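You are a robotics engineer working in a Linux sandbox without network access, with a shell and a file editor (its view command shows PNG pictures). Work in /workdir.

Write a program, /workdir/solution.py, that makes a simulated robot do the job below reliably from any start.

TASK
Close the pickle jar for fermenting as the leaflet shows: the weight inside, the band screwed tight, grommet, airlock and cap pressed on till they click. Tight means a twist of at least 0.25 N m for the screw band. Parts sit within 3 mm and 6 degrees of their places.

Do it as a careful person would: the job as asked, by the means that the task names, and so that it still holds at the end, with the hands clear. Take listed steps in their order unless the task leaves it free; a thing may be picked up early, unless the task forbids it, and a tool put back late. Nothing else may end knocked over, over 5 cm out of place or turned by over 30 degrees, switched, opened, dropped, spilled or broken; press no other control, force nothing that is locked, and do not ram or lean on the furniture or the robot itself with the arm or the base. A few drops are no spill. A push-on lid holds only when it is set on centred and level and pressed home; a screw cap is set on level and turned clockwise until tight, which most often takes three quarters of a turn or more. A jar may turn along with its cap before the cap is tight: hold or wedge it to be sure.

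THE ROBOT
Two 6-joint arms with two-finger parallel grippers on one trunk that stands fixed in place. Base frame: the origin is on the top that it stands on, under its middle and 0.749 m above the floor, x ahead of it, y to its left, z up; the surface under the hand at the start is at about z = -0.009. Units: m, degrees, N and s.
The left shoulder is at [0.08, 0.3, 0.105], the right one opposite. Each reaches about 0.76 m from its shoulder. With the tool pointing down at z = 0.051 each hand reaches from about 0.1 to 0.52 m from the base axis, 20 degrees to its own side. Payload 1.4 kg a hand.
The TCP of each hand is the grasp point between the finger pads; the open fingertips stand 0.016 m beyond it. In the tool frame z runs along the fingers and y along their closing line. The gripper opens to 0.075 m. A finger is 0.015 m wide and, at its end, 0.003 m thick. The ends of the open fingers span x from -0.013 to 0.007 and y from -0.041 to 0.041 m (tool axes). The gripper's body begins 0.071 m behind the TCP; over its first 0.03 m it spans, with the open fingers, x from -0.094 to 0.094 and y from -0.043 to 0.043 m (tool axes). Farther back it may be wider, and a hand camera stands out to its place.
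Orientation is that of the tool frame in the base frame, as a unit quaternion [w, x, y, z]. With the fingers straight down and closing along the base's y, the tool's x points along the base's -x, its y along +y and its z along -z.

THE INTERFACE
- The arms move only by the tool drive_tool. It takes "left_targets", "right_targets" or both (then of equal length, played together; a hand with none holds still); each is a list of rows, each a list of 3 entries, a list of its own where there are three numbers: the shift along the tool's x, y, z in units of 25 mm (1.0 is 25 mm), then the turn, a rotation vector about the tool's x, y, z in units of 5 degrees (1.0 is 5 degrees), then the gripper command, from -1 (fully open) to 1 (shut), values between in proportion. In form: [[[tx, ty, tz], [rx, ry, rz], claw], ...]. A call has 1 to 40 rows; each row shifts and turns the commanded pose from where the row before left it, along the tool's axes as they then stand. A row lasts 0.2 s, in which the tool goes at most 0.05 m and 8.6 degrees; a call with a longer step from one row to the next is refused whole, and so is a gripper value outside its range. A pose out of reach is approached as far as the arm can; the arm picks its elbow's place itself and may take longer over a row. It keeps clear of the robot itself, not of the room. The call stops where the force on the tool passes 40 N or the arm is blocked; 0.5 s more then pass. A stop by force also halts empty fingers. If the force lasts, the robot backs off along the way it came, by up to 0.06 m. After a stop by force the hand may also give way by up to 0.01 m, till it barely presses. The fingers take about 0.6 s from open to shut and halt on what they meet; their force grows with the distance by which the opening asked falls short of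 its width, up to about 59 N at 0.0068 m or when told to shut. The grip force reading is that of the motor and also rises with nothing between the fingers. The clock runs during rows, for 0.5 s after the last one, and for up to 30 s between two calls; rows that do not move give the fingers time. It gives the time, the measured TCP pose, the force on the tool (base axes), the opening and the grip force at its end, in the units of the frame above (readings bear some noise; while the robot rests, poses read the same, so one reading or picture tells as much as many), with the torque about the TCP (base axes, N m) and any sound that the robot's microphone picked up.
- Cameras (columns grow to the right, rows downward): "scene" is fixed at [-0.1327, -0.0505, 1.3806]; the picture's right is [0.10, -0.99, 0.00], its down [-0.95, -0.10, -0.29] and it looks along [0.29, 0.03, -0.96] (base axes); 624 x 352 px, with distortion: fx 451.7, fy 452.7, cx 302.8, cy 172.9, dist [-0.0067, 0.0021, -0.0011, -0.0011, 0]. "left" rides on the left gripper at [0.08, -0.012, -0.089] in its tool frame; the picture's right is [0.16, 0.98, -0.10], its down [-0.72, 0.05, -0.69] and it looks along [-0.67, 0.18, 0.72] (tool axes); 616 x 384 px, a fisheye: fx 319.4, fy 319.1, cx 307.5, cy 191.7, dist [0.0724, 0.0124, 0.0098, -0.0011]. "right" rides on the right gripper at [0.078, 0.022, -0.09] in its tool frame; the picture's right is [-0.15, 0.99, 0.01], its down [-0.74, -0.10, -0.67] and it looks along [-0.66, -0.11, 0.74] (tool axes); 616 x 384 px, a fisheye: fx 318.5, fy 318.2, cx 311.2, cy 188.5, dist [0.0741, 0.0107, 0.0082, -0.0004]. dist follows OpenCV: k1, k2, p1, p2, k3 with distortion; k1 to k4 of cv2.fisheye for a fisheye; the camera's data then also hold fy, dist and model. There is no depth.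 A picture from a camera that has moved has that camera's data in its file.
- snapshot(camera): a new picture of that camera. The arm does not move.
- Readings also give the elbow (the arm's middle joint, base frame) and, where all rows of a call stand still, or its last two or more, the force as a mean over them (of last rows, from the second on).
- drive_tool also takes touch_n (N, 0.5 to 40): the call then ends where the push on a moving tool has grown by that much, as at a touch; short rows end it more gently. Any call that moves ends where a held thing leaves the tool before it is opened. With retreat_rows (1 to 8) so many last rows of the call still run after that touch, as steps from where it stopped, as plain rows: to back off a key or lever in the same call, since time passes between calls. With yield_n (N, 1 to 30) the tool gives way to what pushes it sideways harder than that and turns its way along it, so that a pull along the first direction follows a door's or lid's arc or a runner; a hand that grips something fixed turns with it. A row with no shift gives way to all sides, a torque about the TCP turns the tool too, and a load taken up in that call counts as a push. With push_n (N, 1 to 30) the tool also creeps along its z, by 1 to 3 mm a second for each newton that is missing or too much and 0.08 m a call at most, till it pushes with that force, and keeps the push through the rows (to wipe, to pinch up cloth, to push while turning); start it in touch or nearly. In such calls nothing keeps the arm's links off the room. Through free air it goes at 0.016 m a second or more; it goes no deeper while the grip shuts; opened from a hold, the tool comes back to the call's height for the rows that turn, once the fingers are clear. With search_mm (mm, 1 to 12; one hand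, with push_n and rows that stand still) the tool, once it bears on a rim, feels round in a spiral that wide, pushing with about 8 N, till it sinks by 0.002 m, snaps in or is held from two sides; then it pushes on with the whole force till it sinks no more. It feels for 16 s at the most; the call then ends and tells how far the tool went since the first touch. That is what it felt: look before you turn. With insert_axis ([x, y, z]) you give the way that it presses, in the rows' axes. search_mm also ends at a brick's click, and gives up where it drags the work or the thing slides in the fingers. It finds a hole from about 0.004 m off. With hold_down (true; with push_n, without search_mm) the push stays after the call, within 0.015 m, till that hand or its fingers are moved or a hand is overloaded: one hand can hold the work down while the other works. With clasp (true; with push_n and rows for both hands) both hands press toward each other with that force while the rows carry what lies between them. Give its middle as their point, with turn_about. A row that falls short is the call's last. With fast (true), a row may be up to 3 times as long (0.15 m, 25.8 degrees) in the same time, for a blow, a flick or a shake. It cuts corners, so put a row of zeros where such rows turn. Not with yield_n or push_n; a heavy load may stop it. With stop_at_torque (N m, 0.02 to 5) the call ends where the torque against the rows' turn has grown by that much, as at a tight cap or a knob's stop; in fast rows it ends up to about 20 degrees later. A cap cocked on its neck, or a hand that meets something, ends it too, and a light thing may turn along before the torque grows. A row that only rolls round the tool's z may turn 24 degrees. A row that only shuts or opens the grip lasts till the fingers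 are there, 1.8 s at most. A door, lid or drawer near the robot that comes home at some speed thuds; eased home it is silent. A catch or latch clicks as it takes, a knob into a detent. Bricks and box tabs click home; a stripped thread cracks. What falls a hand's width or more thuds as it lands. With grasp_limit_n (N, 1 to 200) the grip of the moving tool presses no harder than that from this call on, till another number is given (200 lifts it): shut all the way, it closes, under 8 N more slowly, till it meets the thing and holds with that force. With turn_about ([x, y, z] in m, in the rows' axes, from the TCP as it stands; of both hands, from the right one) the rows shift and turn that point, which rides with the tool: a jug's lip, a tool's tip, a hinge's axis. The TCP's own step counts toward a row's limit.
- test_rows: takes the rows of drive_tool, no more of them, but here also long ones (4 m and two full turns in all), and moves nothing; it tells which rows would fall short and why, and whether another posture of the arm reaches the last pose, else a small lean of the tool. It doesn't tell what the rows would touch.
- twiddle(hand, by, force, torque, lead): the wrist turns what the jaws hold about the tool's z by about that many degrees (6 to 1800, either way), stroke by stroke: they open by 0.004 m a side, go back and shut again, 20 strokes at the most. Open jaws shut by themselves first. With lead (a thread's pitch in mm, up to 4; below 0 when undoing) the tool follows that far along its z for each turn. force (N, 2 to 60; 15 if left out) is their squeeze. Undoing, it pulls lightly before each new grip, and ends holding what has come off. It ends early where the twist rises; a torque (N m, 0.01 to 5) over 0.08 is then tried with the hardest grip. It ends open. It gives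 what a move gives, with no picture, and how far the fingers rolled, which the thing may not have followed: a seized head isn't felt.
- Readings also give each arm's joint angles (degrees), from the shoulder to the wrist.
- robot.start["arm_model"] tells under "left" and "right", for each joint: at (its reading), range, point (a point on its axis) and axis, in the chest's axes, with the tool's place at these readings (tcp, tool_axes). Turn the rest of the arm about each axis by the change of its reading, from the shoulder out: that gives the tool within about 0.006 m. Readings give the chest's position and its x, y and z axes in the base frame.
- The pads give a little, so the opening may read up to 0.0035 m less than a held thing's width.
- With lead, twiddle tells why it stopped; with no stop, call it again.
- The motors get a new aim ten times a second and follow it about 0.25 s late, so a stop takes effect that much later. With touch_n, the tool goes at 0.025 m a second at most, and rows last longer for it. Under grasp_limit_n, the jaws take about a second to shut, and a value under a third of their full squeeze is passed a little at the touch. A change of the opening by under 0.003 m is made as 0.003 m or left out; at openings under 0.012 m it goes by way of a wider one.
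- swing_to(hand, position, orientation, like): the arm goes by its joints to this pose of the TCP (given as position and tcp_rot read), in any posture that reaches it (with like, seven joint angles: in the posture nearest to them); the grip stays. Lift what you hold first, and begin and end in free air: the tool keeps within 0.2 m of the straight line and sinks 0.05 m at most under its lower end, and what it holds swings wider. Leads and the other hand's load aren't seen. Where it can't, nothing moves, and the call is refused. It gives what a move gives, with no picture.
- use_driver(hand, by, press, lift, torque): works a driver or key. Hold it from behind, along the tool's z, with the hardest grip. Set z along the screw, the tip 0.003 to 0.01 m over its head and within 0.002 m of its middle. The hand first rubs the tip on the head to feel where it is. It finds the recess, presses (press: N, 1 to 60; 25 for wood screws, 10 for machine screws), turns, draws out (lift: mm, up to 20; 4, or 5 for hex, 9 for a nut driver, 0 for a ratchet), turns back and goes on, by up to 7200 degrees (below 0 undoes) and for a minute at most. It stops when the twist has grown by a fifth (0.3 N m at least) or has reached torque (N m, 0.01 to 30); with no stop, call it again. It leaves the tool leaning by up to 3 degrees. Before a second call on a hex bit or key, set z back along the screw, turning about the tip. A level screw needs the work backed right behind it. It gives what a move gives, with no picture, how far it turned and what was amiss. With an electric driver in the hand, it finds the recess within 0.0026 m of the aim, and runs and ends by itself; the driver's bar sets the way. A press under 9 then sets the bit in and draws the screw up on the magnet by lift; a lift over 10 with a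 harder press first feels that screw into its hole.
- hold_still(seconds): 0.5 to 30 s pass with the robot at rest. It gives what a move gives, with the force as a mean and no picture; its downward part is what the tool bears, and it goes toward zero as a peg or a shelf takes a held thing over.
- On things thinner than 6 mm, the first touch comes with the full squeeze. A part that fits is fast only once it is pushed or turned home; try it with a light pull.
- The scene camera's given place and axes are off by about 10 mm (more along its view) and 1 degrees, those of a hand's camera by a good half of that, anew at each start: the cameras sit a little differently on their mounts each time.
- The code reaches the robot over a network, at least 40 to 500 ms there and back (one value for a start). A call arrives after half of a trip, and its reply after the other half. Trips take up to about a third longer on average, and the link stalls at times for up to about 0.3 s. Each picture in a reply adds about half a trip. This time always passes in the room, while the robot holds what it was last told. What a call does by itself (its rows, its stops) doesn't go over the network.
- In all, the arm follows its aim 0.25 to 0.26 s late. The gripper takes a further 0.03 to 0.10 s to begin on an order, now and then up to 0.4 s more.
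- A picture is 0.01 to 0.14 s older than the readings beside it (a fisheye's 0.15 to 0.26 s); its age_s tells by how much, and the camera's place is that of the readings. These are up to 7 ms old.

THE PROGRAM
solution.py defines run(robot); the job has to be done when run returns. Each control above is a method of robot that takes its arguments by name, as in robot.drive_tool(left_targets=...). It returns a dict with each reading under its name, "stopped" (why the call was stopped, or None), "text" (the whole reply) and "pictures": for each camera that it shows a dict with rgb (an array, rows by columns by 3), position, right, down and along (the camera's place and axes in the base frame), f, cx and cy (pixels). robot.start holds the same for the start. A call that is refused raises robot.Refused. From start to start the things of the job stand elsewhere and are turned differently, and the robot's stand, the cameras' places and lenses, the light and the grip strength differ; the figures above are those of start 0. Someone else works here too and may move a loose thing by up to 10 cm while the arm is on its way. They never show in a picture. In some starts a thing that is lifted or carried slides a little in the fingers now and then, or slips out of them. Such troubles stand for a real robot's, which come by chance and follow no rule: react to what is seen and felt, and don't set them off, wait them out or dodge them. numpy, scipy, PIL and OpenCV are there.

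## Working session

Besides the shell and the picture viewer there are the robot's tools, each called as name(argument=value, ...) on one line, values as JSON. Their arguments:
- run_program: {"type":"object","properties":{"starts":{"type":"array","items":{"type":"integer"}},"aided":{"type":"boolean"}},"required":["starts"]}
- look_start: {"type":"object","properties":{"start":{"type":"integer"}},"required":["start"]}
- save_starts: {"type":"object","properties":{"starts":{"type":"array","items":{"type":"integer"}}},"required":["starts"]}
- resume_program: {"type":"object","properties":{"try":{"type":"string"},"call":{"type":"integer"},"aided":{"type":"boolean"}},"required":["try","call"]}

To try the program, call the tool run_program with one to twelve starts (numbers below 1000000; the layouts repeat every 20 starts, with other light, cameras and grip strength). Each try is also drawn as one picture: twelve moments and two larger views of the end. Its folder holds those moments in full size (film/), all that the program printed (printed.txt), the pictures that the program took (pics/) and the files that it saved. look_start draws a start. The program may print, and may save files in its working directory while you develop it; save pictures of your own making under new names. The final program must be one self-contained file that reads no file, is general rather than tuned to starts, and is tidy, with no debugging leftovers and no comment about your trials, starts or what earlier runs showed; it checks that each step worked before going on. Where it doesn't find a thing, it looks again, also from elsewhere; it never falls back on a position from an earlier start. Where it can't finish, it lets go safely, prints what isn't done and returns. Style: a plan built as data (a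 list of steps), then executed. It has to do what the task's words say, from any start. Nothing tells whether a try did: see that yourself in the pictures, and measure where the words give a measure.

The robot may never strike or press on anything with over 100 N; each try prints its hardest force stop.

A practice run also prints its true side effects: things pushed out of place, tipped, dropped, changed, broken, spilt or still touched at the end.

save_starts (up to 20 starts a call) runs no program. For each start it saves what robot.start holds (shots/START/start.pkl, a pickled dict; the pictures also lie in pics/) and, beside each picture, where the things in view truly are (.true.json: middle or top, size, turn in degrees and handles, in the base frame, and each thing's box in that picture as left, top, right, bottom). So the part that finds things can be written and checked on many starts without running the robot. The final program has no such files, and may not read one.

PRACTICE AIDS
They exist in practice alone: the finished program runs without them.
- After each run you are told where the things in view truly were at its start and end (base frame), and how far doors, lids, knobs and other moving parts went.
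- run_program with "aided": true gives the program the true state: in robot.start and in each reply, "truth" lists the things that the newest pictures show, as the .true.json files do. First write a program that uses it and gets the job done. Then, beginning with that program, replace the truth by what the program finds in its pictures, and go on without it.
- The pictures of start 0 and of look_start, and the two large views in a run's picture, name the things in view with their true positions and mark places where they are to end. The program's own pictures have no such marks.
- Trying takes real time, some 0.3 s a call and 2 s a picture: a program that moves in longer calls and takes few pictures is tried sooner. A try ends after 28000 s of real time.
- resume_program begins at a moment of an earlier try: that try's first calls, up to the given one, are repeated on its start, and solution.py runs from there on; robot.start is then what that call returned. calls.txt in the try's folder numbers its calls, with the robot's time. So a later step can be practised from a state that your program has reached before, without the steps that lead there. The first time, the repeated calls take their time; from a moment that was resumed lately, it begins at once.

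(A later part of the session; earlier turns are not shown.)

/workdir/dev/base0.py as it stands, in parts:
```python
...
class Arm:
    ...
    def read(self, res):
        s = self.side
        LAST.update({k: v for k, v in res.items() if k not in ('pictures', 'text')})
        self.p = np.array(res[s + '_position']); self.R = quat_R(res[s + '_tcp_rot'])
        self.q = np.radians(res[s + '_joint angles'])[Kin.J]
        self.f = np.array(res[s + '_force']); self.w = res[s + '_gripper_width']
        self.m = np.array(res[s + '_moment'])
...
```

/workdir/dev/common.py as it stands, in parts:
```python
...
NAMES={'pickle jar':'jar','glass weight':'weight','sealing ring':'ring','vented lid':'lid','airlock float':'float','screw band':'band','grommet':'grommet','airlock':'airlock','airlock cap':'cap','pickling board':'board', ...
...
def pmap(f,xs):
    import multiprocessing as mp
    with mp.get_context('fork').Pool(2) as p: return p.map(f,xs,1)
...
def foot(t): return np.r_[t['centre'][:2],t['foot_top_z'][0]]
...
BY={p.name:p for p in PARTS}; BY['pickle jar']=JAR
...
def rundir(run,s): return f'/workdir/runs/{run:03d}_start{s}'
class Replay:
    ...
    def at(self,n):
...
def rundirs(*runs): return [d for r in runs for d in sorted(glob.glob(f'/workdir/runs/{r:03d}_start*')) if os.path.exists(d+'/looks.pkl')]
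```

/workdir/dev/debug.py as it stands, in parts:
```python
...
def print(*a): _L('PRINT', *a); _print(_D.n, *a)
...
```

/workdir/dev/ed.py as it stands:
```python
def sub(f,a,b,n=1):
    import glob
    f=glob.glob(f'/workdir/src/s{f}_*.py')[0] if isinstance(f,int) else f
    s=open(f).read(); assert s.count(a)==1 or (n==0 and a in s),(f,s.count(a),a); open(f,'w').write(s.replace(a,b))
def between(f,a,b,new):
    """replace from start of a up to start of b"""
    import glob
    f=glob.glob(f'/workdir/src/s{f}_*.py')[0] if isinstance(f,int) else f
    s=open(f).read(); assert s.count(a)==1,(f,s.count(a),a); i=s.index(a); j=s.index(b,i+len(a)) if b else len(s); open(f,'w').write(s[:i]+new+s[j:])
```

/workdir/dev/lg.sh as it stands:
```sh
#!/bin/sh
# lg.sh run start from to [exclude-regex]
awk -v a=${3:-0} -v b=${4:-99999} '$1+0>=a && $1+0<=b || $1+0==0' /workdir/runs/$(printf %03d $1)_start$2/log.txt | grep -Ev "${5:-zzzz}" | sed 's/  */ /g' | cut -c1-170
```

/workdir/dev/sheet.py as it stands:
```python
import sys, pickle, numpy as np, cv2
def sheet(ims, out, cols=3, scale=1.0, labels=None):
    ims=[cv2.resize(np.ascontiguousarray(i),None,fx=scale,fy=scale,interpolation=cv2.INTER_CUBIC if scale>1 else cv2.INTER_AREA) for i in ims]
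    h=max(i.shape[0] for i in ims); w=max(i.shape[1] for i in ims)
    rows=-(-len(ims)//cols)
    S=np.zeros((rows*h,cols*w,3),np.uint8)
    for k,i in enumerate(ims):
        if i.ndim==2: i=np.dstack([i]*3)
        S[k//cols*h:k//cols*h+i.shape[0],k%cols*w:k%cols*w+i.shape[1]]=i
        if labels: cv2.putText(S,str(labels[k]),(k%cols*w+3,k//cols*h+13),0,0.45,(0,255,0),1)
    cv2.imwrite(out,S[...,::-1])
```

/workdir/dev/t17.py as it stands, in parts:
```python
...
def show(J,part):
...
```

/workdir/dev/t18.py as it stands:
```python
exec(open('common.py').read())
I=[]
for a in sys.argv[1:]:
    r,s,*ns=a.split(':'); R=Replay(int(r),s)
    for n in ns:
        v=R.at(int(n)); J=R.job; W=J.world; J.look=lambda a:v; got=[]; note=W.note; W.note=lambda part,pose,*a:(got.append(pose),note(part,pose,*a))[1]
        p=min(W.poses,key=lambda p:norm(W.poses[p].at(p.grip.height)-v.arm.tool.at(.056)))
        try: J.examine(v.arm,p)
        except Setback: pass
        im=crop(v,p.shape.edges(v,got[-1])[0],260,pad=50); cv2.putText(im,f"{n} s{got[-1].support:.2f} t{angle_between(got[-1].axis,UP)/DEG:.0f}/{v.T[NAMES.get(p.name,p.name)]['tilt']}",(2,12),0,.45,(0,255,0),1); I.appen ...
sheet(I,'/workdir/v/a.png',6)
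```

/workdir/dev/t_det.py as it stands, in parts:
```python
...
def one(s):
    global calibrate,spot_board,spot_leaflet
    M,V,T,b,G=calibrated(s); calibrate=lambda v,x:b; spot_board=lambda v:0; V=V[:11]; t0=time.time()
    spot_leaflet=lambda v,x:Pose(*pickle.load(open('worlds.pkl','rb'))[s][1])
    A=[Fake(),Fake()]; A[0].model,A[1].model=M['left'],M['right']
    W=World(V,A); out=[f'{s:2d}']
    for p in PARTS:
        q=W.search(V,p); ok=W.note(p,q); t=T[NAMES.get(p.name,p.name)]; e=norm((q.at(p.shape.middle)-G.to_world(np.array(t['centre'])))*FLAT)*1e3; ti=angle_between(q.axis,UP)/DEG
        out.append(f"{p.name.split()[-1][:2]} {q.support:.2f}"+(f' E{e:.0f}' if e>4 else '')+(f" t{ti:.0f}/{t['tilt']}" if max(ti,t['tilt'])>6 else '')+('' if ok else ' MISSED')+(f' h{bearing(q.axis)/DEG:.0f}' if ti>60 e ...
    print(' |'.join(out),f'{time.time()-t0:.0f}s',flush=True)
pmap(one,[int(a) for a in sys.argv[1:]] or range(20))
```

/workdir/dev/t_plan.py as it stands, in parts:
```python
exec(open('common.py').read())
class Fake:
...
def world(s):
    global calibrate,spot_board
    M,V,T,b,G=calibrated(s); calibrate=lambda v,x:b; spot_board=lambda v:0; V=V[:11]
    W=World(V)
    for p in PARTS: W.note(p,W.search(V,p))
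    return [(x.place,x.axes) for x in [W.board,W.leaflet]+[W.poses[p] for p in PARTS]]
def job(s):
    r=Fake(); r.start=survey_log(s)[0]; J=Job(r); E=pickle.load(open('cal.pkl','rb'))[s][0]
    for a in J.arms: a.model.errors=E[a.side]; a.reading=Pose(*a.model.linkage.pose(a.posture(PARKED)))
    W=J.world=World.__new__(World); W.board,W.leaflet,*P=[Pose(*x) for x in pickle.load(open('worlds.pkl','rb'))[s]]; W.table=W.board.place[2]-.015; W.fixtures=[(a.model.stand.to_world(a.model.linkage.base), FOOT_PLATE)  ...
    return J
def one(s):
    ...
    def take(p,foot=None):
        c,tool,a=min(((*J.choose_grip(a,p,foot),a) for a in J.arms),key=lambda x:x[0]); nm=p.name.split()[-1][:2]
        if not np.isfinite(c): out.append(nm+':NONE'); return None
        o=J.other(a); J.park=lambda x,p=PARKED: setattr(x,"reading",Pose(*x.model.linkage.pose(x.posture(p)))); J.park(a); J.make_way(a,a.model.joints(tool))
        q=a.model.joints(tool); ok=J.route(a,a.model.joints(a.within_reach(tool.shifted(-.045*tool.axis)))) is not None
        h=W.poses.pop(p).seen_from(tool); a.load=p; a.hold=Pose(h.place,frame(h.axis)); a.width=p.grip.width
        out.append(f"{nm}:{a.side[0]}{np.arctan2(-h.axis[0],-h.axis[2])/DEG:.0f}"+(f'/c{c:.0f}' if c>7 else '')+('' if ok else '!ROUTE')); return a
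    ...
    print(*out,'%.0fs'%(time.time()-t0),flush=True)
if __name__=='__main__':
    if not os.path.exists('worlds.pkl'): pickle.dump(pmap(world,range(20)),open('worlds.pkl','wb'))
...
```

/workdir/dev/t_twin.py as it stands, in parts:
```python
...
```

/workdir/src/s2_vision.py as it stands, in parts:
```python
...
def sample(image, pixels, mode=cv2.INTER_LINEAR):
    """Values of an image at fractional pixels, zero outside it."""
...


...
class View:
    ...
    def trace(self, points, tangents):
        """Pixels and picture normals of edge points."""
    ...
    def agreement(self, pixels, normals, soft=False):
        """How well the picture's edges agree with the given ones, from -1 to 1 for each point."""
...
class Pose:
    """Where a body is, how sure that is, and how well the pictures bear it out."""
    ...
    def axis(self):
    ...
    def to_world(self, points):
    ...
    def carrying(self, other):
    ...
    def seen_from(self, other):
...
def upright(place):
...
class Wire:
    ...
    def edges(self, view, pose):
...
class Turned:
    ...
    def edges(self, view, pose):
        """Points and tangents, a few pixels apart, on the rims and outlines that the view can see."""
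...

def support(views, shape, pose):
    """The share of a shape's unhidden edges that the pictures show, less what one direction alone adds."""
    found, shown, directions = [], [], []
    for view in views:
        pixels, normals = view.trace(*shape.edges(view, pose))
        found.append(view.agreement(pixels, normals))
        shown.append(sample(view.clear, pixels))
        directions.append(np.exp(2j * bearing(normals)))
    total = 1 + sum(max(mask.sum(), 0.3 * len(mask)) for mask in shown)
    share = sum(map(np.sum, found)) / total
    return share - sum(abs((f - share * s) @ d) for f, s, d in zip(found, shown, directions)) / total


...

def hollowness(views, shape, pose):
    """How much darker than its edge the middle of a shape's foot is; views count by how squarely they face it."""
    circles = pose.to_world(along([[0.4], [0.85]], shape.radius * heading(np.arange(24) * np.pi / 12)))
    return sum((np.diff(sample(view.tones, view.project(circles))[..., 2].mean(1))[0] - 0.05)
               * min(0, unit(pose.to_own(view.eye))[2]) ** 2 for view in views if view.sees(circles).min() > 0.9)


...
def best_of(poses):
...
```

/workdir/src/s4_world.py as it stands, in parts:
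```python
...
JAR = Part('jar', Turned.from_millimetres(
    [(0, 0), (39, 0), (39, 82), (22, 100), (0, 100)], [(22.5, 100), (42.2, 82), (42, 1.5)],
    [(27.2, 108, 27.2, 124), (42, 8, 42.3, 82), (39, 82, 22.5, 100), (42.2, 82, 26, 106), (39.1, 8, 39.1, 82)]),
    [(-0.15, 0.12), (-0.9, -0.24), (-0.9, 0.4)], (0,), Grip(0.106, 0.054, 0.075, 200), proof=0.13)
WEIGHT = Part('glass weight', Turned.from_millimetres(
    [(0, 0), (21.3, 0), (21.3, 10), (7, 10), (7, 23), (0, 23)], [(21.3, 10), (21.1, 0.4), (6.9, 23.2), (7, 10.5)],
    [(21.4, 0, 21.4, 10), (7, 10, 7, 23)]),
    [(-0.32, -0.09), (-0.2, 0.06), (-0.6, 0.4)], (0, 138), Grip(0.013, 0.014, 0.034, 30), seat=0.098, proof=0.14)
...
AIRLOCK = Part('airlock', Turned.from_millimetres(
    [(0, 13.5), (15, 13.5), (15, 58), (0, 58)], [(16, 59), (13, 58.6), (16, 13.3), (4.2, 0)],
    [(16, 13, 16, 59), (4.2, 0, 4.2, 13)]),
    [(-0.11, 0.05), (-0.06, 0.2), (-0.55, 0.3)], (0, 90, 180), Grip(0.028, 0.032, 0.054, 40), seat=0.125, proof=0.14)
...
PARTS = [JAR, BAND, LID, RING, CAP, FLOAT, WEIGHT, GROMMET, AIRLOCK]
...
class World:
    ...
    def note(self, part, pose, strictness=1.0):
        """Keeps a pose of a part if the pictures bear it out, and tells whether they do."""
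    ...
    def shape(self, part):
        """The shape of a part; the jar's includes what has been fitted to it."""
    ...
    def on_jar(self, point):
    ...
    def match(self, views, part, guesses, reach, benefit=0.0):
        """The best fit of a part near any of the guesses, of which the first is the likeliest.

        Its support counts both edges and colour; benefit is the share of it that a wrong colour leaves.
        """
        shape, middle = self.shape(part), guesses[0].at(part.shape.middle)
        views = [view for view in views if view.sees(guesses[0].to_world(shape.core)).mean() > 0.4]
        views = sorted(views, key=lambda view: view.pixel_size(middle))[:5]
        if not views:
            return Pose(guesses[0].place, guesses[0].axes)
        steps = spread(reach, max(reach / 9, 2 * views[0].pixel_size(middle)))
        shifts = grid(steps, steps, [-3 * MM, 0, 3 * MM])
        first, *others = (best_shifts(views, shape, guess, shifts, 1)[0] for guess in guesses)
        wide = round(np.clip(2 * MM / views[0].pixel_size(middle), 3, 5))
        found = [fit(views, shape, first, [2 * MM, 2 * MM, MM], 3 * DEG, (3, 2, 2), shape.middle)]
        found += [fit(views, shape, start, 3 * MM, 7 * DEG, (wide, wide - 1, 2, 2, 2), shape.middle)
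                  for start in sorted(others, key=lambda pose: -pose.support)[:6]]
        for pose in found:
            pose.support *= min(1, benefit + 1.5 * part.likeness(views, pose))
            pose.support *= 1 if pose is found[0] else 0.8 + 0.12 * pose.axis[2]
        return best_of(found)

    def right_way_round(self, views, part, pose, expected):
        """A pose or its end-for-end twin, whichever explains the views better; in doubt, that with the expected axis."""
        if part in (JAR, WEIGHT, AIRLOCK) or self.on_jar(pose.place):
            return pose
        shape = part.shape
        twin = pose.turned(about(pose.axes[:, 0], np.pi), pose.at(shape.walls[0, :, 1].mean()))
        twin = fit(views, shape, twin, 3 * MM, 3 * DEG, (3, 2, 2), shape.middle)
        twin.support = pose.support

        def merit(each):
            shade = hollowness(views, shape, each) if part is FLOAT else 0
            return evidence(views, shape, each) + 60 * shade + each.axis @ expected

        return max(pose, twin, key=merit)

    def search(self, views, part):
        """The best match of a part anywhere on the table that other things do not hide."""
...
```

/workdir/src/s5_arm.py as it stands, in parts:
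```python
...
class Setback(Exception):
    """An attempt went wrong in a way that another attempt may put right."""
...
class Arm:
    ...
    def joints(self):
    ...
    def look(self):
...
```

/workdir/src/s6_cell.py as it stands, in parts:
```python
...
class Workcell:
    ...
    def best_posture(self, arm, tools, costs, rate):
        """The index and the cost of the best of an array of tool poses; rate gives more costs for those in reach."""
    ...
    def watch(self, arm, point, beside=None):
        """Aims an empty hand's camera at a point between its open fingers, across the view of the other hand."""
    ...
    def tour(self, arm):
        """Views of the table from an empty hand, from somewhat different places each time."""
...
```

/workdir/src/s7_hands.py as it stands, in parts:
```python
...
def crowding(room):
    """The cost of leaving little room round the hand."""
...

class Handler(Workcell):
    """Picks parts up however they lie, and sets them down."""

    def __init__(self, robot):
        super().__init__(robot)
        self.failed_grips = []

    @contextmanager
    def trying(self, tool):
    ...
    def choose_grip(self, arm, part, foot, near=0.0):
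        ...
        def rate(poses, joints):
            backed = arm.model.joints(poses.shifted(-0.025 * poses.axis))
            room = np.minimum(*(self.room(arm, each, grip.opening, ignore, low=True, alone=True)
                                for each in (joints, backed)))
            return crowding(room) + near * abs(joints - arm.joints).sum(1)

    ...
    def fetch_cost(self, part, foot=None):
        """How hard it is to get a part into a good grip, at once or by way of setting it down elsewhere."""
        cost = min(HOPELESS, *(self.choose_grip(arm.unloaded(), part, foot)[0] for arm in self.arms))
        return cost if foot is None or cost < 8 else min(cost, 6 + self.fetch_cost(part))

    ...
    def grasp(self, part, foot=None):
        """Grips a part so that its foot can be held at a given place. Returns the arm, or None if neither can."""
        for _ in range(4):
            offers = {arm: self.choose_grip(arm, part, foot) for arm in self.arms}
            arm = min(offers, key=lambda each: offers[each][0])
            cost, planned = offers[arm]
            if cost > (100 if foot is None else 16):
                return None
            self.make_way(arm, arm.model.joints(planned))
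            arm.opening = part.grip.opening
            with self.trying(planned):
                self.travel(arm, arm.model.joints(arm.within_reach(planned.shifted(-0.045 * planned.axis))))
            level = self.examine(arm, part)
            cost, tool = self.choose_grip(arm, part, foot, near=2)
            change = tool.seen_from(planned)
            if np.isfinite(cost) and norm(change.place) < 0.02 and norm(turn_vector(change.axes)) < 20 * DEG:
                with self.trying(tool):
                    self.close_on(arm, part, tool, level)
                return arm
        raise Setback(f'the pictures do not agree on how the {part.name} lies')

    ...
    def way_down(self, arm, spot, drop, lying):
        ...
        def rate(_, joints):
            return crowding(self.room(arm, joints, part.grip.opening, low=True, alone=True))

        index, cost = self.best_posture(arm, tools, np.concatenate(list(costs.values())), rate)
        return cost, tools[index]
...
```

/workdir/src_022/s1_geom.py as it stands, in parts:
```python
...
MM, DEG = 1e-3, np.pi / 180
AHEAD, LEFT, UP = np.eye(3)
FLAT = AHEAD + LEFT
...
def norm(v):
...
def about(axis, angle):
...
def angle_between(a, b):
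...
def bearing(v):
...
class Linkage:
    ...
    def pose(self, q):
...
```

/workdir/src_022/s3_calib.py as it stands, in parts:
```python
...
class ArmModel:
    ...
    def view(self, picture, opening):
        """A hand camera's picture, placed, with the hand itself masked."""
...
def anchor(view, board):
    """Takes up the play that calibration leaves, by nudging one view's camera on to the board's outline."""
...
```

View /workdir/v/a.png

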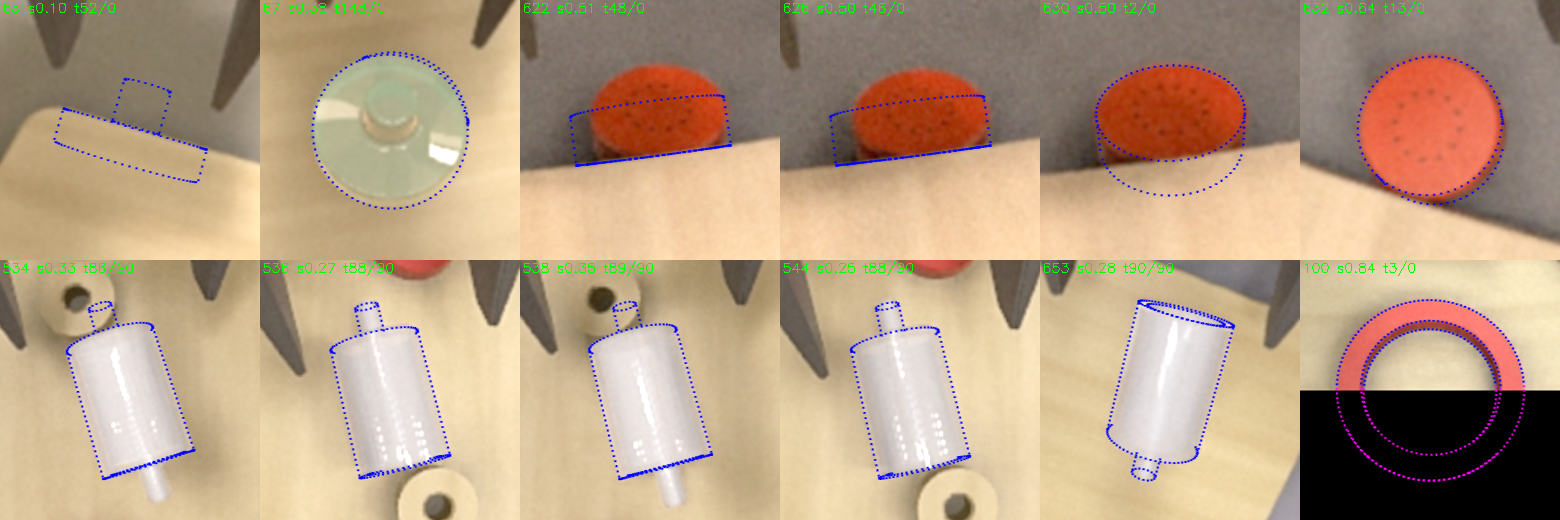

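```bash
cd /workdir/dev; python t_pres.py 22 > pr0.txt; python t_ins.py 22 > in0.txt; cat > e.py <<'E'
from ed import *
between(2,"def support(views","def hollowness",'''def tally(view, shape, pose):
    """For each edge point of a shape: how well a view shows it, how well it could, its weight and its direction.

    Points that fall on the same pixels share one weight.
    """
    pixels, normals = view.trace(*shape.edges(view, pose))
    weights = 1 / np.maximum(0, 1 - cdist(pixels, pixels) / 3).sum(1)
    return (weights * view.agreement(pixels, normals), weights * sample(view.clear, pixels), weights,
            np.exp(2j * bearing(normals)))


def support(views, shape, pose):
    """The share of a shape's unhidden edges that the pictures show, less what one direction alone adds."""
    found, shown, weights, directions = zip(*(tally(view, shape, pose) for view in views))
    total = 1 + sum(max(s.sum(), 0.3 * w.sum()) for s, w in zip(shown, weights))
    share = sum(map(np.sum, found)) / total
    return share - sum(abs((f - share * s) @ d) for f, s, d in zip(found, shown, directions)) / total


def evidence(views, shape, pose, penalty=0.35):
    """How many of the pictures' edge points a shape explains, less a penalty for each that it expects."""
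    return sum((found - penalty * shown).sum() for found, shown, _, _ in (tally(view, shape, pose) for view in views))


''')
sub(4,"""0.8 + 0.12 * pose.axis[2]
        return best_of(found)""","""0.8 + 0.12 * pose.axis[2]
        return max(found, key=lambda pose: pose.support * max(1, evidence(views, shape, pose, 0.0)) ** 0.5)""")
sub(4,"if part in (JAR, WEIGHT, AIRLOCK) or self.on_jar(pose.place):","if part in (JAR, WEIGHT) or self.on_jar(pose.place) or part is AIRLOCK and pose.axis[2] > 0.7:")
E
python e.py; python t18.py 22:61:65:67 22:75:622:626:630:632 22:77:534:536:538:544:653 20:34:100; python t_twin.py 20 22 > tw1.txt; cut -c1-100 tw1.txt | grep -v 'float.* [89][0-9] [89][0-9] '
```

```text
323
jar 020:31 29 15 12 0.25 [ 2.2 -1.2  5.8] closed
jar 020:34 49 0 0 0.39 [-0.4  0.3  5. ] closed
sealing ring 020:34 100 3 0 0.85 [-65.4  -9.6 -13.1] closed
airlock float 020:34 440 2 0 0.66 [-1.4  0.5  2.1] closed
jar 020:42 51 1 0 0.34 [ 0.3 -0.1  6. ] closed
airlock float 020:43 454 2 0 0.64 [-1.4  1.6  1.4] closed
airlock cap 020:43 721 178 180 0.7 [ 0.7 -0.1 -0.4] open
jar 020:45 29 1 0 0.32 [ 1.6 -1.5 -3.6] closed
grommet 020:48 306 2 0 0.48 [ 1.1  3.9 -2.7] closed
glass weight 020:50 29 16 24 0.47 [0.5 0.2 0.2] closed
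vented lid 020:53 177 5 14 0.63 [ 0.3 -0.3 -1.2] closed
airlock 020:56 345 1 0 0.41 [-2.2  1.1  2.8] closed
jar 022:43 48 1 0 0.34 [-2.6  0.4  6.4] closed
jar 022:44 51 0 0 0.36 [ 2.5 -0.  -0.5] closed
glass weight 022:61 65 141 0 0.07 [75.9 38.4 -1. ] open
glass weight 022:61 67 2 0 0.43 [-1.5  1.6  8.3] closed
glass weight 022:61 125 1 0 0.41 [-1.4 -0.5  2.4] closed
screw band 022:75 259 177 180 0.47 [ 0.1 -0.4  0.4] open
screw band 022:75 269 180 180 0.35 [-0.5 -0.   0.1] open
airlock cap 022:75 622 2 0 0.45 [-14.1 -30.7 -31.2] closed
airlock cap 022:75 626 1 0 0.44 [-10.1 -21.6 -19.7] closed
airlock cap 022:75 630 2 0 0.46 [ -7.2 -16.7 -15. ] closed
airlock cap 022:75 632 13 0 0.63 [ 0.1 -0.  -0.1] closed
airlock 022:77 29 1 0 0.48 [ 0.7 -0.5  3. ] closed
airlock 022:77 534 94 90 0.32 [  3.1 -12.9  -0.2] closed
airlock 022:77 536 88 90 0.29 [-0.2  0.   0.2] closed
airlock 022:77 538 92 90 0.37 [  3.8 -12.4   1. ] closed
airlock 022:77 540 87 90 0.33 [ 0.1  0.  -0.4] closed
airlock 022:77 542 91 90 0.33 [  2.2 -12.9  -1.4] closed
airlock 022:77 544 88 90 0.29 [ 0.  -0.   0.3] closed
airlock 022:77 546 91 90 0.33 [  2.3 -13.3  -2.1] closed
airlock 022:77 548 91 90 0.31 [0.1 0.2 1.3] closed
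airlock 022:77 550 90 90 0.33 [ 0.2 -0.1 -0.1] closed
airlock 022:77 653 90 90 0.31 [ 0.1  0.4 -0.1] closed
jar 022:79 65 0 0 0.4 [-0.4 -0.6  3.8] closed
```

View /workdir/v/a.png

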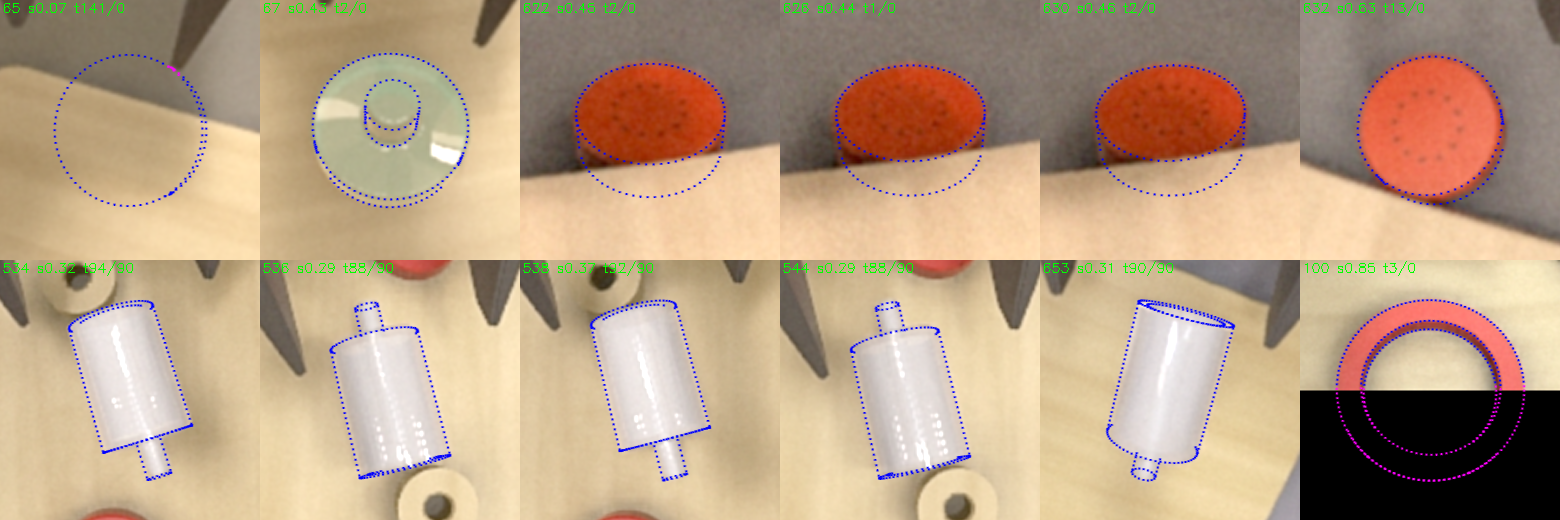

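```bash
cd /workdir/dev; cat > e.py <<'E'
from ed import *
between(2,"def evidence(views","def hollowness",'''def extent(views, shape, pose):
    """How many of a shape's edge points the pictures could show."""
    return sum(tally(view, shape, pose)[1].sum() for view in views)


def evidence(views, shape, pose):
    """How many of the pictures' edge points a shape explains, less a share of those that it expects."""
    return sum(tally(view, shape, pose)[0].sum() for view in views) - 0.35 * extent(views, shape, pose)


''')
sub(4,"pose.support * max(1, evidence(views, shape, pose, 0.0)) ** 0.5)","pose.support * extent(views, shape, pose) ** 0.5)")
E
python e.py; python t_twin.py 20 22 > tw1.txt; cut -c1-100 tw1.txt | grep -v 'float.* [89][0-9] [89][0-9] '; python t_pres.py 22 > pr1.txt; python t_ins.py 22 > in1.txt; tail -8 pr0.txt; tail -8 pr1.txt; wc -l pr?.txt; for f in in0 in1; do cut -d' ' -f1-4 $f.txt > $f.k; done; diff in0.k in1.k
```

```text
323
jar 020:31 29 15 12 0.25 [ 2.2 -1.2  5.8] closed
jar 020:34 49 0 0 0.39 [-0.4  0.3  5. ] closed
sealing ring 020:34 100 3 0 0.85 [-65.4  -9.6 -13.1] closed
jar 020:42 51 1 0 0.34 [ 0.3 -0.1  6. ] closed
airlock cap 020:43 721 178 180 0.7 [ 0.7 -0.1 -0.4] open
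jar 020:45 29 1 0 0.32 [ 1.6 -1.5 -3.6] closed
grommet 020:48 306 2 0 0.48 [ 1.1  3.9 -2.7] closed
glass weight 020:50 29 26 24 0.43 [ 1.5  1.8 -0.6] closed
vented lid 020:53 177 5 14 0.63 [ 0.3 -0.3 -1.2] closed
jar 022:43 48 1 0 0.34 [-2.6  0.4  6.4] closed
jar 022:44 51 0 0 0.36 [ 2.5 -0.  -0.5] closed
glass weight 022:61 65 141 0 0.07 [75.9 38.4 -1. ] open
glass weight 022:61 67 2 0 0.43 [-1.5  1.6  8.3] closed
glass weight 022:72 72 1 0 0.41 [-2.4 -1.7  3.6] closed
screw band 022:75 259 177 180 0.54 [ 0.1 -0.4  0.5] open
screw band 022:75 269 180 180 0.35 [-0.4 -0.1  0.1] open
airlock cap 022:75 622 2 0 0.45 [-14.1 -30.7 -31.2] closed
airlock cap 022:75 626 1 0 0.44 [-10.1 -21.6 -19.7] closed
airlock cap 022:75 630 2 0 0.46 [ -7.2 -16.7 -15. ] closed
airlock cap 022:75 632 13 0 0.63 [ 0.1 -0.  -0.1] closed
airlock 022:77 29 1 0 0.48 [ 0.7 -0.5  3. ] closed
airlock 022:77 534 94 90 0.32 [  3.1 -12.9  -0.2] closed
airlock 022:77 536 88 90 0.29 [-0.2  0.   0.2] closed
airlock 022:77 538 92 90 0.37 [  3.8 -12.4   1. ] closed
airlock 022:77 540 87 90 0.33 [ 0.1  0.  -0.4] closed
airlock 022:77 542 91 90 0.33 [  2.2 -12.9  -1.4] closed
airlock 022:77 544 88 90 0.29 [ 0.  -0.   0.3] closed
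airlock 022:77 546 91 90 0.33 [  2.4 -13.3  -2.1] closed
airlock 022:77 548 91 90 0.31 [0.1 0.2 1.3] closed
airlock 022:77 550 90 90 0.33 [ 0.2 -0.1 -0.1] closed
airlock 022:77 653 90 90 0.31 [ 0.1  0.4 -0.1] closed
jar 022:79 65 0 0 0.4 [-0.4 -0.6  3.8] closed
screw band 10 mean [-0.   0.4  0.2] sd [0.6 0.7 0.6]
vented lid 10 mean [0.1 0.1 0.3] sd [0.6 0.4 0.6]
sealing ring 12 mean [-0.3  0.4 -1.1] sd [0.5 0.7 1.1]
airlock cap 9 mean [-0.5  0.1 -0.1] sd [0.5 0.6 0.5]
airlock float 9 mean [-0.4  0.1  0.5] sd [0.6 0.5 0.4]
glass weight 11 mean [-0.7  0.1 -1.9] sd [0.4 0.7 1.2]
grommet 10 mean [ 0.1 -0.2 -0.7] sd [0.4 0.5 0.4]
airlock 11 mean [-0.2 -0.1  0.3] sd [0.6 0.5 0.7]
screw band 10 mean [0.  0.3 0.3] sd [0.6 0.6 0.6]
vented lid 10 mean [0.1 0.1 0.3] sd [0.6 0.4 0.6]
sealing ring 12 mean [-0.4  0.3 -1. ] sd [0.5 0.7 1.3]
airlock cap 9 mean [-0.5  0.1 -0.1] sd [0.5 0.6 0.5]
airlock float 9 mean [-0.4  0.1  0.5] sd [0.5 0.5 0.4]
glass weight 11 mean [-0.7  0.2 -1.6] sd [0.3 0.8 1.3]
grommet 10 mean [ 0.1 -0.2 -0.7] sd [0.5 0.5 0.3]
airlock 11 mean [-0.2 -0.1  0.3] sd [0.6 0.5 0.6]
  25 pr0.txt
  23 pr1.txt
  48 total
```

```bash
cd /workdir/dev; python t18.py 20:53:177 20:48:306 22:72:72 20:42:51 22:43:48 20:31:29 && ./lg.sh 20 53 160 185 'sight |blend|lower \(|hold |watch|twist|like|SEAT|grip ' | cut -c1-130
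```

```text
 0 === look over the table t=0.0
 160 r n3 (136 207 32) e(1.4 -1.0 -1.5) F(2 6 1) Mz0.01 w74.9 T(147 208 12) t0
 161 r n3 (136 209 31) e(1.6 0.1 0.2) F(-1 -6 -1) Mz-0.01 w74.9 T(147 208 12) t0
 162 r n3 (136 207 27) e(1.3 -1.3 -2.3) F(2 6 1) Mz0.01 w74.9 T(147 208 12) t0
 163 r n3 (136 208 27) e(1.2 -0.7 -0.4) F(-1 -5 -1) Mz0.03 w74.9 T(147 208 12) t0
 164 r n3 (135 209 26) e(0.7 -0.4 0.4) F(2 5 5) Mz-0.04 w74.9 T(147 208 12) t0
 164 LOWERED 1.2 
 164 weigh 8.6 -> (131.7 209.6 8.6)
 165 r n4 (136 209 30) e(0.5 0.7 0.9) F(-2 -7 -1) Mz-0.03 w74.9 T(147 208 12) t0
 166 r n3 (136 206 27) e(0.4 -0.9 -2.8) F(2 8 1) Mz-0.01 w74.9 T(147 208 12) t0
 167 r n3 (136 207 31) e(-0.1 -1.2 -2.3) F(2 6 1) Mz0.02 w74.9 T(147 208 12) t0
 168 r n2 (136 209 34) e(0.4 0.7 1.4) F(-0 -1 -0) Mz0.00 w0.0 T(122 217 1) t14
 168 PRINT Setback: the fingers did not close on the vented lid.
 168 recover
 169 l n5 (8 677 386) e(-0.6 1.0 0.5) F(0 -2 -4) Mz0.00 w74.9 T(122 217 1) t14
 170 r n6 (137 209 70) e(0.7 -0.9 -1.5) F(2 6 1) Mz0.02 w0.0 T(122 217 1) t14
 170 present
 170 take
 171 l n4 (9 676 352) e(-2.1 0.1 -1.5) F(0 2 3) Mz0.00 w74.9 T(122 217 1) t14
 172 r n3 (156 199 69) e(-0.0 -0.7 -2.1) F(2 5 0) Mz0.03 w73.7 T(122 217 1) t14
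 173 note vented lid True s0.32 (119 214 12) t16.7 T(122 217 1) t14
 173 rearrange
 173 take
 175 r n51 (210 -443 262) e(-1.0 0.7 -0.9) F(1 -1 2) Mz0.07 w73.7 T(122 217 1) t14
 176 l n35 (133 212 71) e(-0.8 2.1 -1.7) F(0 1 1) Mz-0.06 w74.9 T(122 217 1) t14
 177 note vented lid True s0.64 (107 221 3) t14.3 T(122 217 1) t14
 177 take
 178 l n14 (291 381 76) e(-1.9 0.8 -1.1) F(1 0 -0) Mz0.01 w74.9 T(122 217 1) t14
 179 note screw band True s0.66 (303 384 16) t0.2 T(314 378 17) t0
 179 weigh 7.3 -> (302.7 383.6 6.7)
 180 l n6 (298 383 40) e(-1.8 0.3 0.1) F(-0 0 1) Mz0.00 w74.9 T(122 217 1) t14
 181 l n3 (299 383 39) e(-2.4 0.2 -1.1) F(1 1 0) Mz-0.04 w74.9 T(122 217 1) t14
 182 l n3 (300 384 36) e(-2.5 0.7 -0.8) F(-0 -0 2) Mz0.01 w74.9 T(122 217 1) t14
 183 l n3 (301 383 34) e(-2.2 0.6 -1.0) F(-0 0 2) Mz-0.04 w74.9 T(122 217 1) t14
 184 l n3 (300 382 33) e(-2.5 -0.1 0.0) F(-0 1 2) Mz-0.04 w74.9 T(122 217 1) t14
 185 l n3 (301 383 30) e(-2.5 -0.4 -0.3) F(0 -0 2) Mz-0.03 w74.9 T(122 217 1) t14
```

View /workdir/v/a.png

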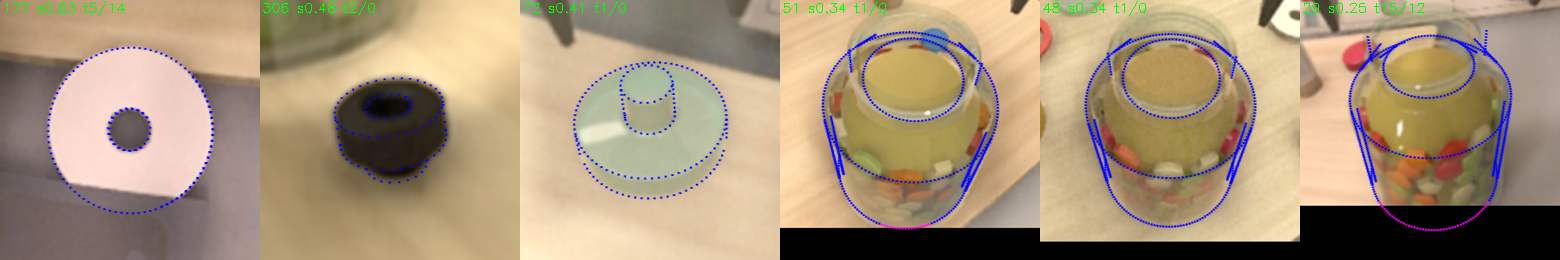

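```bash
cd /workdir/dev; cat > e.py <<'E'
from ed import *
sub(7,"            return crowding(room) + near * abs(joints - arm.joints).sum(1)","            return crowding(room) + stretching(joints) + near * abs(joints - arm.joints).sum(1)")
sub(7,"low=True, alone=True))\n\n        index, cost = self.best_posture(arm, tools, np.concatenate","low=True, alone=True)) + stretching(joints)\n\n        index, cost = self.best_posture(arm, tools, np.concatenate")
sub(7,"class Handler(",'''def stretching(joints):
    """The cost of a nearly straight elbow, with which the hand cannot be placed finely."""
    return 7 * np.maximum(0, joints[:, 2] + 52 * DEG)


class Handler(''')
sub(7,"if cost > (100 if foot is None else 16):","if cost > (HOPELESS if foot is None else min(16, self.fetch_cost(part, foot))):")
sub(7,"cost < 8 else min(cost, 6 + self.fetch_cost(part))","cost < 7 else min(cost, 5 + self.fetch_cost(part))")
E
python e.py; python t_plan.py 2>&1 | cut -c1-200 | sort -n
```

```text
0 [30 16] we:NONE we:l-5 ->[23 -3]t0 we:l10 ri:l10 li:l10 ba:l10 gr:l10 ai:l12 fl:l22 ca:l18 26s
1 [31 10] ja:l10 ->[25  6]t0 we:l10 ri:l10 li:l10 ba:l10 gr:l10 ai:l16 fl:r26 ca:r24 23s
2 [35  4] ja:l10 ->[27  1]t0 we:l12 ri:l10 li:l10 ba:l38/c8 gr:r14 ai:r18 fl:r30 ca:r22 20s
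3 [20 13] ja:l10 ->[26  7]t0 we:l12 ri:l10 li:r16 ba:l10 gr:r22 ai:r22 fl:r28 ca:r24 27s
4 [15  6] ja:l10 ->[24  2]t0 we:l10 ri:l10 li:r10 ba:l12 gr:l10 ai:r16 fl:NONE fl:r75/c18 ->[39 -1]t25 fl:r24 ca:r20 31s
5 [34  7] ja:l12 ->[28  0]t0 we:l12 ri:l10 li:NONE li:l-25 ->[26 14]t5 li:l12 ba:l24 gr:r22 ai:r18 fl:l24 ca:r22 33s
6 [41  5] ja:l20 ->[37  0]t0 we:l22 ri:r16 li:l24 ba:r18 gr:r36 ai:r22 fl:r28 ca:r24 24s
7 [41 19] ja:l10 ->[24  0]t0 we:r18 ri:l10 li:NONE li:l-35 ->[26 14]t5 li:l10 ba:r36 gr:l10 ai:l16 fl:r24 ca:r20 36s
8 [ 30 -18] ja:r28 ->[25 18]t0 we:l10 ri:l10 li:l14 ba:l10 gr:l10 ai:l24 fl:l24 ca:l34 26s
9 [18 18] ja:l10 ->[27  8]t0 we:l12 ri:r16 li:l10 ba:l12 gr:l12 ai:r22 fl:r28 ca:r26 26s
10 [22  4] we:NONE we:l-0 ->[44 30]t0 we:l10 ri:r16 li:l10 ba:l10 gr:r22 ai:r18 fl:r26 ca:r22 33s
11 [ 23 -18] ja:r20 ->[25 11]t0 we:l10 ri:l10 li:l10 ba:l10 gr:l10 ai:l16 fl:l24 ca:l20 27s
12 [30 -9] ja:r14 ->[28  0]t0 we:l18 ri:l12 li:l12 ba:l12 gr:l24 ai:r20 fl:r28 ca:r24 24s
13 [28 16] ja:l22 ->[ 29 -13]t0 we:r10 ri:l22 li:r38/c12 ba:l24 gr:l24 ai:r10 fl:r20 ca:r14 28s
14 [28  7] ja:l10 ->[29  0]t0 we:r24 ri:l10 li:l12 ba:l22 gr:r12 ai:r20 fl:r24 ca:r22 30s
15 [ 27 -15] ja:r14 ->[28  4]t0 we:l12 ri:r12 li:l10 ba:l12 gr:r14 ai:r20 fl:r26 ca:r22 26s
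16 [40  4] ja:l18 ->[28  3]t0 we:r28 ri:l12 li:l12 ba:l14 gr:r16 ai:r22 fl:l30 ca:r26 21s
17 [28 -4] we:r12 ri:l14 li:r10 ba:l16 gr:r10 ai:r16 fl:r24 ca:r20 27s
18 [44 13] ja:l18 ->[25 -9]t0 we:l20 ri:r10 li:r10 ba:l20 gr:r10 ai:r14 fl:r24 ca:r20 25s
19 [20 -5] ja:l10 ->[23  0]t0 we:l12 ri:l10 li:l10 ba:l12 gr:l12 ai:r18 fl:l28 ca:r22 24s
```

```bash
cd /workdir/dev; python - <<'E'
from ed import *
sub('t_plan.py',"if not np.isfinite(c): out","if c>(HOPELESS if foot is None else min(16,J.fetch_cost(p,foot))): out")
E
python t_plan.py 2 13 2>&1 | cut -c1-200 | sort -n; cat > t_srv.py <<'E'
exec(open('common.py').read())
def truth_frame(W,T):
    tb=T['board']; return W.board.carrying(upright(np.zeros(3)).seen_from(Pose(foot(tb)+.015*UP,about(UP,tb['yaw']*DEG))))
def f(d):
    R=Replay(d); l=next((l for l in R.looks if l['world']),None); t0=time.time()
    if not l: return
    V=[]
    for x in R.looks:
        if x['world']: break
        x=dict(x,scene=l['scene'],arms={s:dict(a,errors=l['arms'][s]['errors'],cast=l['arms'][s]['cast']) for s,a in x['arms'].items()})
        V.append(R.at(x))
    V=V[-11:]; T=V[-1].T; R.at(l); W=R.job.world; G=truth_frame(W,T); W.poses={}; out=[]
    for v in V: anchor(v,W.board)
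    for p in PARTS:
        t=T[NAMES.get(p.name,p.name)]; q=W.search(V,p); ok=W.note(p,q); e=norm((q.at(p.shape.middle)-G.to_world(np.array(t['centre'])))*FLAT)*1e3; tl=angle_between(q.axis,UP)/DEG
        out.append(f"{p.name.split()[-1][:2]}{q.support:.2f}".replace('0.','.')+(f"(e{e:.0f} t{tl:.0f}/{t['tilt']})" if e>5 or abs(tl-t['tilt'])>8 else '')+('' if ok else '!!'))
    print(R.name,*out,f'{time.time()-t0:.0f}s',flush=True)
if __name__=='__main__': pmap(f,[d for a in sys.argv[1:] for d in ([rundir(*map(int,a.split(':')))] if ':' in a else rundirs(int(a)))])
E
python t_srv.py 20 22
```

```text
2 [35  4] ja:l10 ->[27  1]t0 we:l12 ri:l10 li:l10 ba:l38/c8 gr:r14 ai:r18 fl:r30 ca:r22 24s
13 [28 16] ja:l22 ->[ 29 -13]t0 we:r10 ri:l22 li:NONE li:l-10 ->[36 19]t0 li:l22 ba:l24 gr:l24 ai:r10 fl:r20 ca:r14 33s
020:31 ja.37(e5 t9/12) ba.72 li.70 ri.75 ca.49 fl.69 we.44 gr.58 ai.33 20s
020:34 ja.34 ba.56 li.69 ri.69 ca.77 fl.64 we.52 gr.54 ai.28 22s
020:35 ja.38 ba.66 li.70 ri.66 ca.70 fl.39 we.36 gr.51 ai.43 17s
020:42 ja.35 ba.51 li.64 ri.77 ca.57 fl.51 we.49 gr.48 ai.31 18s
020:43 ja.23 ba.58 li.70 ri.69 ca.72 fl.72 we.41 gr.51 ai.35 17s
020:44 ja.43 ba.69 li.67 ri.80 ca.69 fl.24 we.49 gr.64 ai.45 20s
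020:45 ja.23 ba.49 li.48 ri.70 ca.66 fl.72 we.50 gr.53 ai.33 19s
020:47 ja.36 ba.61 li.68 ri.64 ca.41 fl.42 we.28 gr.63 ai.26 18s
020:48 ja.35 ba.56 li.61 ri.75 ca.64 fl.59 we.43 gr.59 ai.31 17s
020:50 ja.30 ba.69 li.73 ri.73 ca.64 fl.63 we.30 gr.51 ai.29 18s
020:53 ja.40 ba.72 li.71 ri.60 ca.60 fl.69 we.43 gr.64 ai.35 16s
020:56 ja.34 ba.45 li.70 ri.69 ca.76 fl.67 we.43 gr.50 ai.36 19s
022:42 ja.37 ba.50 li.64 ri.77 ca.55 fl.53 we.50 gr.49 ai.32 20s
022:43 ja.23 ba.57 li.70 ri.67 ca.68 fl.74 we.39 gr.47 ai.35 18s
022:44 ja.44 ba.70 li.67 ri.81 ca.64 fl.23 we.48 gr.67 ai.40 20s
022:53 ja.39 ba.72 li.69 ri.59 ca.58 fl.52 we.43 gr.56 ai.35 16s
022:61 ja.35 ba.67 li.76 ri.80 ca.53 fl.53 we.40 gr.42 ai.38 17s
022:68 ja.32 ba.59 li.67 ri.81 ca.62 fl.58 we.40 gr.57 ai.25 17s
022:72 ja.26 ba.49 li.55 ri.59 ca.55 fl.61 we.48 gr.45 ai.38 20s
022:74 ja.38 ba.58 li.77 ri.75 ca.73 fl.63 we.45 gr.53 ai.34 18s
022:75 ja.30 ba.61 li.64 ri.71 ca.70 fl.49 we.31 gr.51 ai.32 17s
022:77 ja.34 ba.61 li.68 ri.59 ca.73 fl.78 we.50 gr.60 ai.39 18s
022:78 ja.43 ba.72 li.71 ri.61 ca.66 fl.71 we.44 gr.66 ai.31 19s
022:79 ja.22 ba.51 li.67 ri.65 ca.63 fl.46 we.50 gr.66 ai.31 18s
```

```bash
cd /workdir/dev; cat > e.py <<'E'
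from ed import *
between(6,"    def find(self",None,'''    def close_up(self, point):
        """A list of the view of a point from the nearest empty hand that can get one."""
        for arm in sorted(self.arms, key=lambda each: norm(each.model.linkage.base - point)):
            if not arm.load and self.watch(arm, point):
                return [self.look(arm)]
        return []

    def find(self, part):
        """Looks for a part: from where the cameras are, from all round, and from close to whatever might be it."""
        self.world.poses.pop(part, None)
        views = [self.look(arm) for arm in (None, *self.arms)]
        for arm in (None, *self.arms, None):
            pose = self.world.search(views, part)
            if self.world.note(part, pose, 1.5):
                return
            with suppress(Setback):
                if arm and not arm.load:
                    views += self.tour(arm) + [self.look()]
                elif pose.support > 0.4 * part.proof:
                    views += self.close_up(pose.at(part.shape.middle))
        if not self.world.note(part, self.world.search(views, part)):
            raise Setback(f'the {part.name} is nowhere to be seen')
''')
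E
python e.py; cat > t_find.py <<'E'
exec(open('common.py').read())
import re
def truth_frame(W,T):
    tb=T['board']; return W.board.carrying(upright(np.zeros(3)).seen_from(Pose(foot(tb)+.015*UP,about(UP,tb['yaw']*DEG))))
def one(d):
    R=Replay(d); V=[]; out=[]
    notes={int(m[1]):m[2] for m in re.finditer(r'^ *(\d+) +note (.*?) (True|False)',open(d+'/log.txt').read(),re.M)}
    for L in R.looks:
        if not L['world']: continue
        if L['side']=='scene' and not (V and V[-1].L['caller']=='tour' and L['n'] in notes): V=[]
        elif L['caller'] not in('<listcomp>','find','tour','close_up'): V=[]; continue
        V.append(R.at(L)); n=next((k for k in (L['n'],L['n']+1) if k in notes),None)
        if n is None or (n!=L['n'] and any(l['n']==n for l in R.looks)): continue
        p=BY[notes[n]]; W=R.job.world; W.poses.pop(p,None); q=W.search(V,p); t=V[-1].T[NAMES.get(p.name,p.name)]
        c=truth_frame(W,V[-1].T).to_world(np.array(t['centre'])); e=norm((q.at(p.shape.middle)-c)*FLAT)*1e3
        print(R.name,f"{V[0].L['n']}:{L['n']}",len(V),p.name,f"s{q.support:.2f} e{e:.0f} t{angle_between(q.axis,UP)/DEG:.0f}/{t['tilt']}",(c*1e3).round(),flush=True)
pmap(one,[d for a in sys.argv[1:] for d in ([rundir(*map(int,a.split(':')))] if ':' in a else rundirs(int(a)))])
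E
python t_find.py 20 22 | sort
```

```text
020:34 103:105 3 sealing ring s0.61 e4 t1/0 [358. 160.  13.]
020:35 157:159 3 vented lid s0.50 e4 t1/0 [442. 218.  -4.]
020:42 450:452 3 airlock float s0.30 e5 t88/89 [367.  52.  20.]
020:42 450:462 8 airlock float s0.46 e2 t89/89 [367.  52.  20.]
020:42 54:56 3 glass weight s0.49 e2 t1/0 [453. 203.  21.]
020:43 716:718 3 airlock cap s0.61 e2 t1/180 [194. -61.  17.]
020:45 157:159 3 vented lid s0.71 e3 t1/0 [377. 230.  14.]
020:50 103:105 3 sealing ring s0.27 e4 t0/0 [158. 174.  19.]
020:50 103:118 8 sealing ring s0.48 e3 t1/0 [158. 174.  19.]
020:50 140:142 3 sealing ring s0.35 e3 t1/0 [200. 138.  19.]
020:50 140:154 8 sealing ring s0.62 e3 t0/0 [200. 138.  19.]
022:44 418:420 3 airlock float s0.24 e3 t89/90 [ -18. -112.    4.]
022:44 418:431 8 airlock float s0.24 e3 t89/90 [ -18. -112.    4.]
022:44 418:442 13 airlock float s0.42 e2 t89/90 [ -18. -112.    4.]
022:44 444:446 3 airlock float s0.24 e3 t91/90 [ -18. -112.    4.]
022:44 444:456 8 airlock float s0.09 e2 t18/90 [ -18. -112.    4.]
022:44 444:467 13 airlock float s0.25 e2 t91/90 [ -18. -112.    4.]
022:61 97:99 3 glass weight s0.55 e2 t1/0 [388. 275.  19.]
022:74 176:178 3 vented lid s0.44 e0 t2/0 [406.  82.  16.]
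022:74 176:188 8 vented lid s0.73 e0 t1/0 [406.  82.  16.]
022:74 176:199 13 vented lid s0.73 e0 t1/0 [406.  82.  16.]
022:74 201:203 3 vented lid s0.74 e2 t1/0 [406.  82.  16.]
022:74 201:213 8 vented lid s0.76 e1 t1/0 [406.  82.  16.]
022:74 201:224 13 vented lid s0.76 e1 t1/0 [406.  82.  16.]
022:74 226:228 3 vented lid s0.74 e2 t1/0 [406.  82.  16.]
022:74 226:238 8 vented lid s0.73 e1 t1/0 [406.  82.  16.]
022:74 226:249 13 vented lid s0.73 e1 t1/0 [406.  82.  16.]
022:74 251:253 3 vented lid s0.74 e2 t1/0 [406.  82.  16.]
022:74 251:263 8 vented lid s0.76 e0 t1/0 [406.  82.  16.]
022:74 251:274 13 vented lid s0.76 e0 t1/0 [406.  82.  16.]
022:74 276:278 3 vented lid s0.74 e2 t1/0 [406.  82.  16.]
022:74 54:56 3 jar s0.33 e3 t0/0 [270.  72.  73.]
022:75 51:53 3 glass weight s0.47 e2 t0/0 [342. -35.  16.]
022:75 86:88 3 screw band s0.55 e1 t1/180 [261.  47.  15.]
022:77 432:434 3 airlock s0.11 e486 t2/90 [ 417. -203.   26.]
022:77 432:445 8 airlock s0.05 e483 t89/90 [ 417. -203.   26.]
022:77 432:456 13 airlock s0.07 e691 t84/90 [ 417. -203.   26.]
022:77 458:460 3 airlock s0.12 e8 t88/90 [ 417. -203.   26.]
022:77 458:470 8 airlock s0.19 e1 t90/90 [ 417. -203.   26.]
022:77 458:481 13 airlock s0.04 e585 t91/90 [ 417. -203.   26.]
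022:77 483:485 3 airlock s0.20 e15 t86/90 [ 417. -203.   26.]
022:77 483:495 8 airlock s0.19 e1 t90/90 [ 417. -203.   26.]
022:77 483:506 13 airlock s0.08 e473 t87/90 [ 417. -203.   26.]
022:77 508:510 3 airlock s0.14 e15 t92/90 [ 417. -203.   26.]
022:77 508:520 8 airlock s0.18 e1 t89/90 [ 417. -203.   26.]
022:77 508:531 13 airlock s0.24 e1 t91/90 [ 417. -203.   26.]
022:77 52:54 3 airlock s0.20 e15 t85/90 [ 418. -203.   26.]
022:77 52:64 8 airlock s0.18 e1 t91/90 [ 418. -203.   26.]
022:77 52:75 13 airlock s0.03 e392 t0/90 [ 418. -203.   26.]
```

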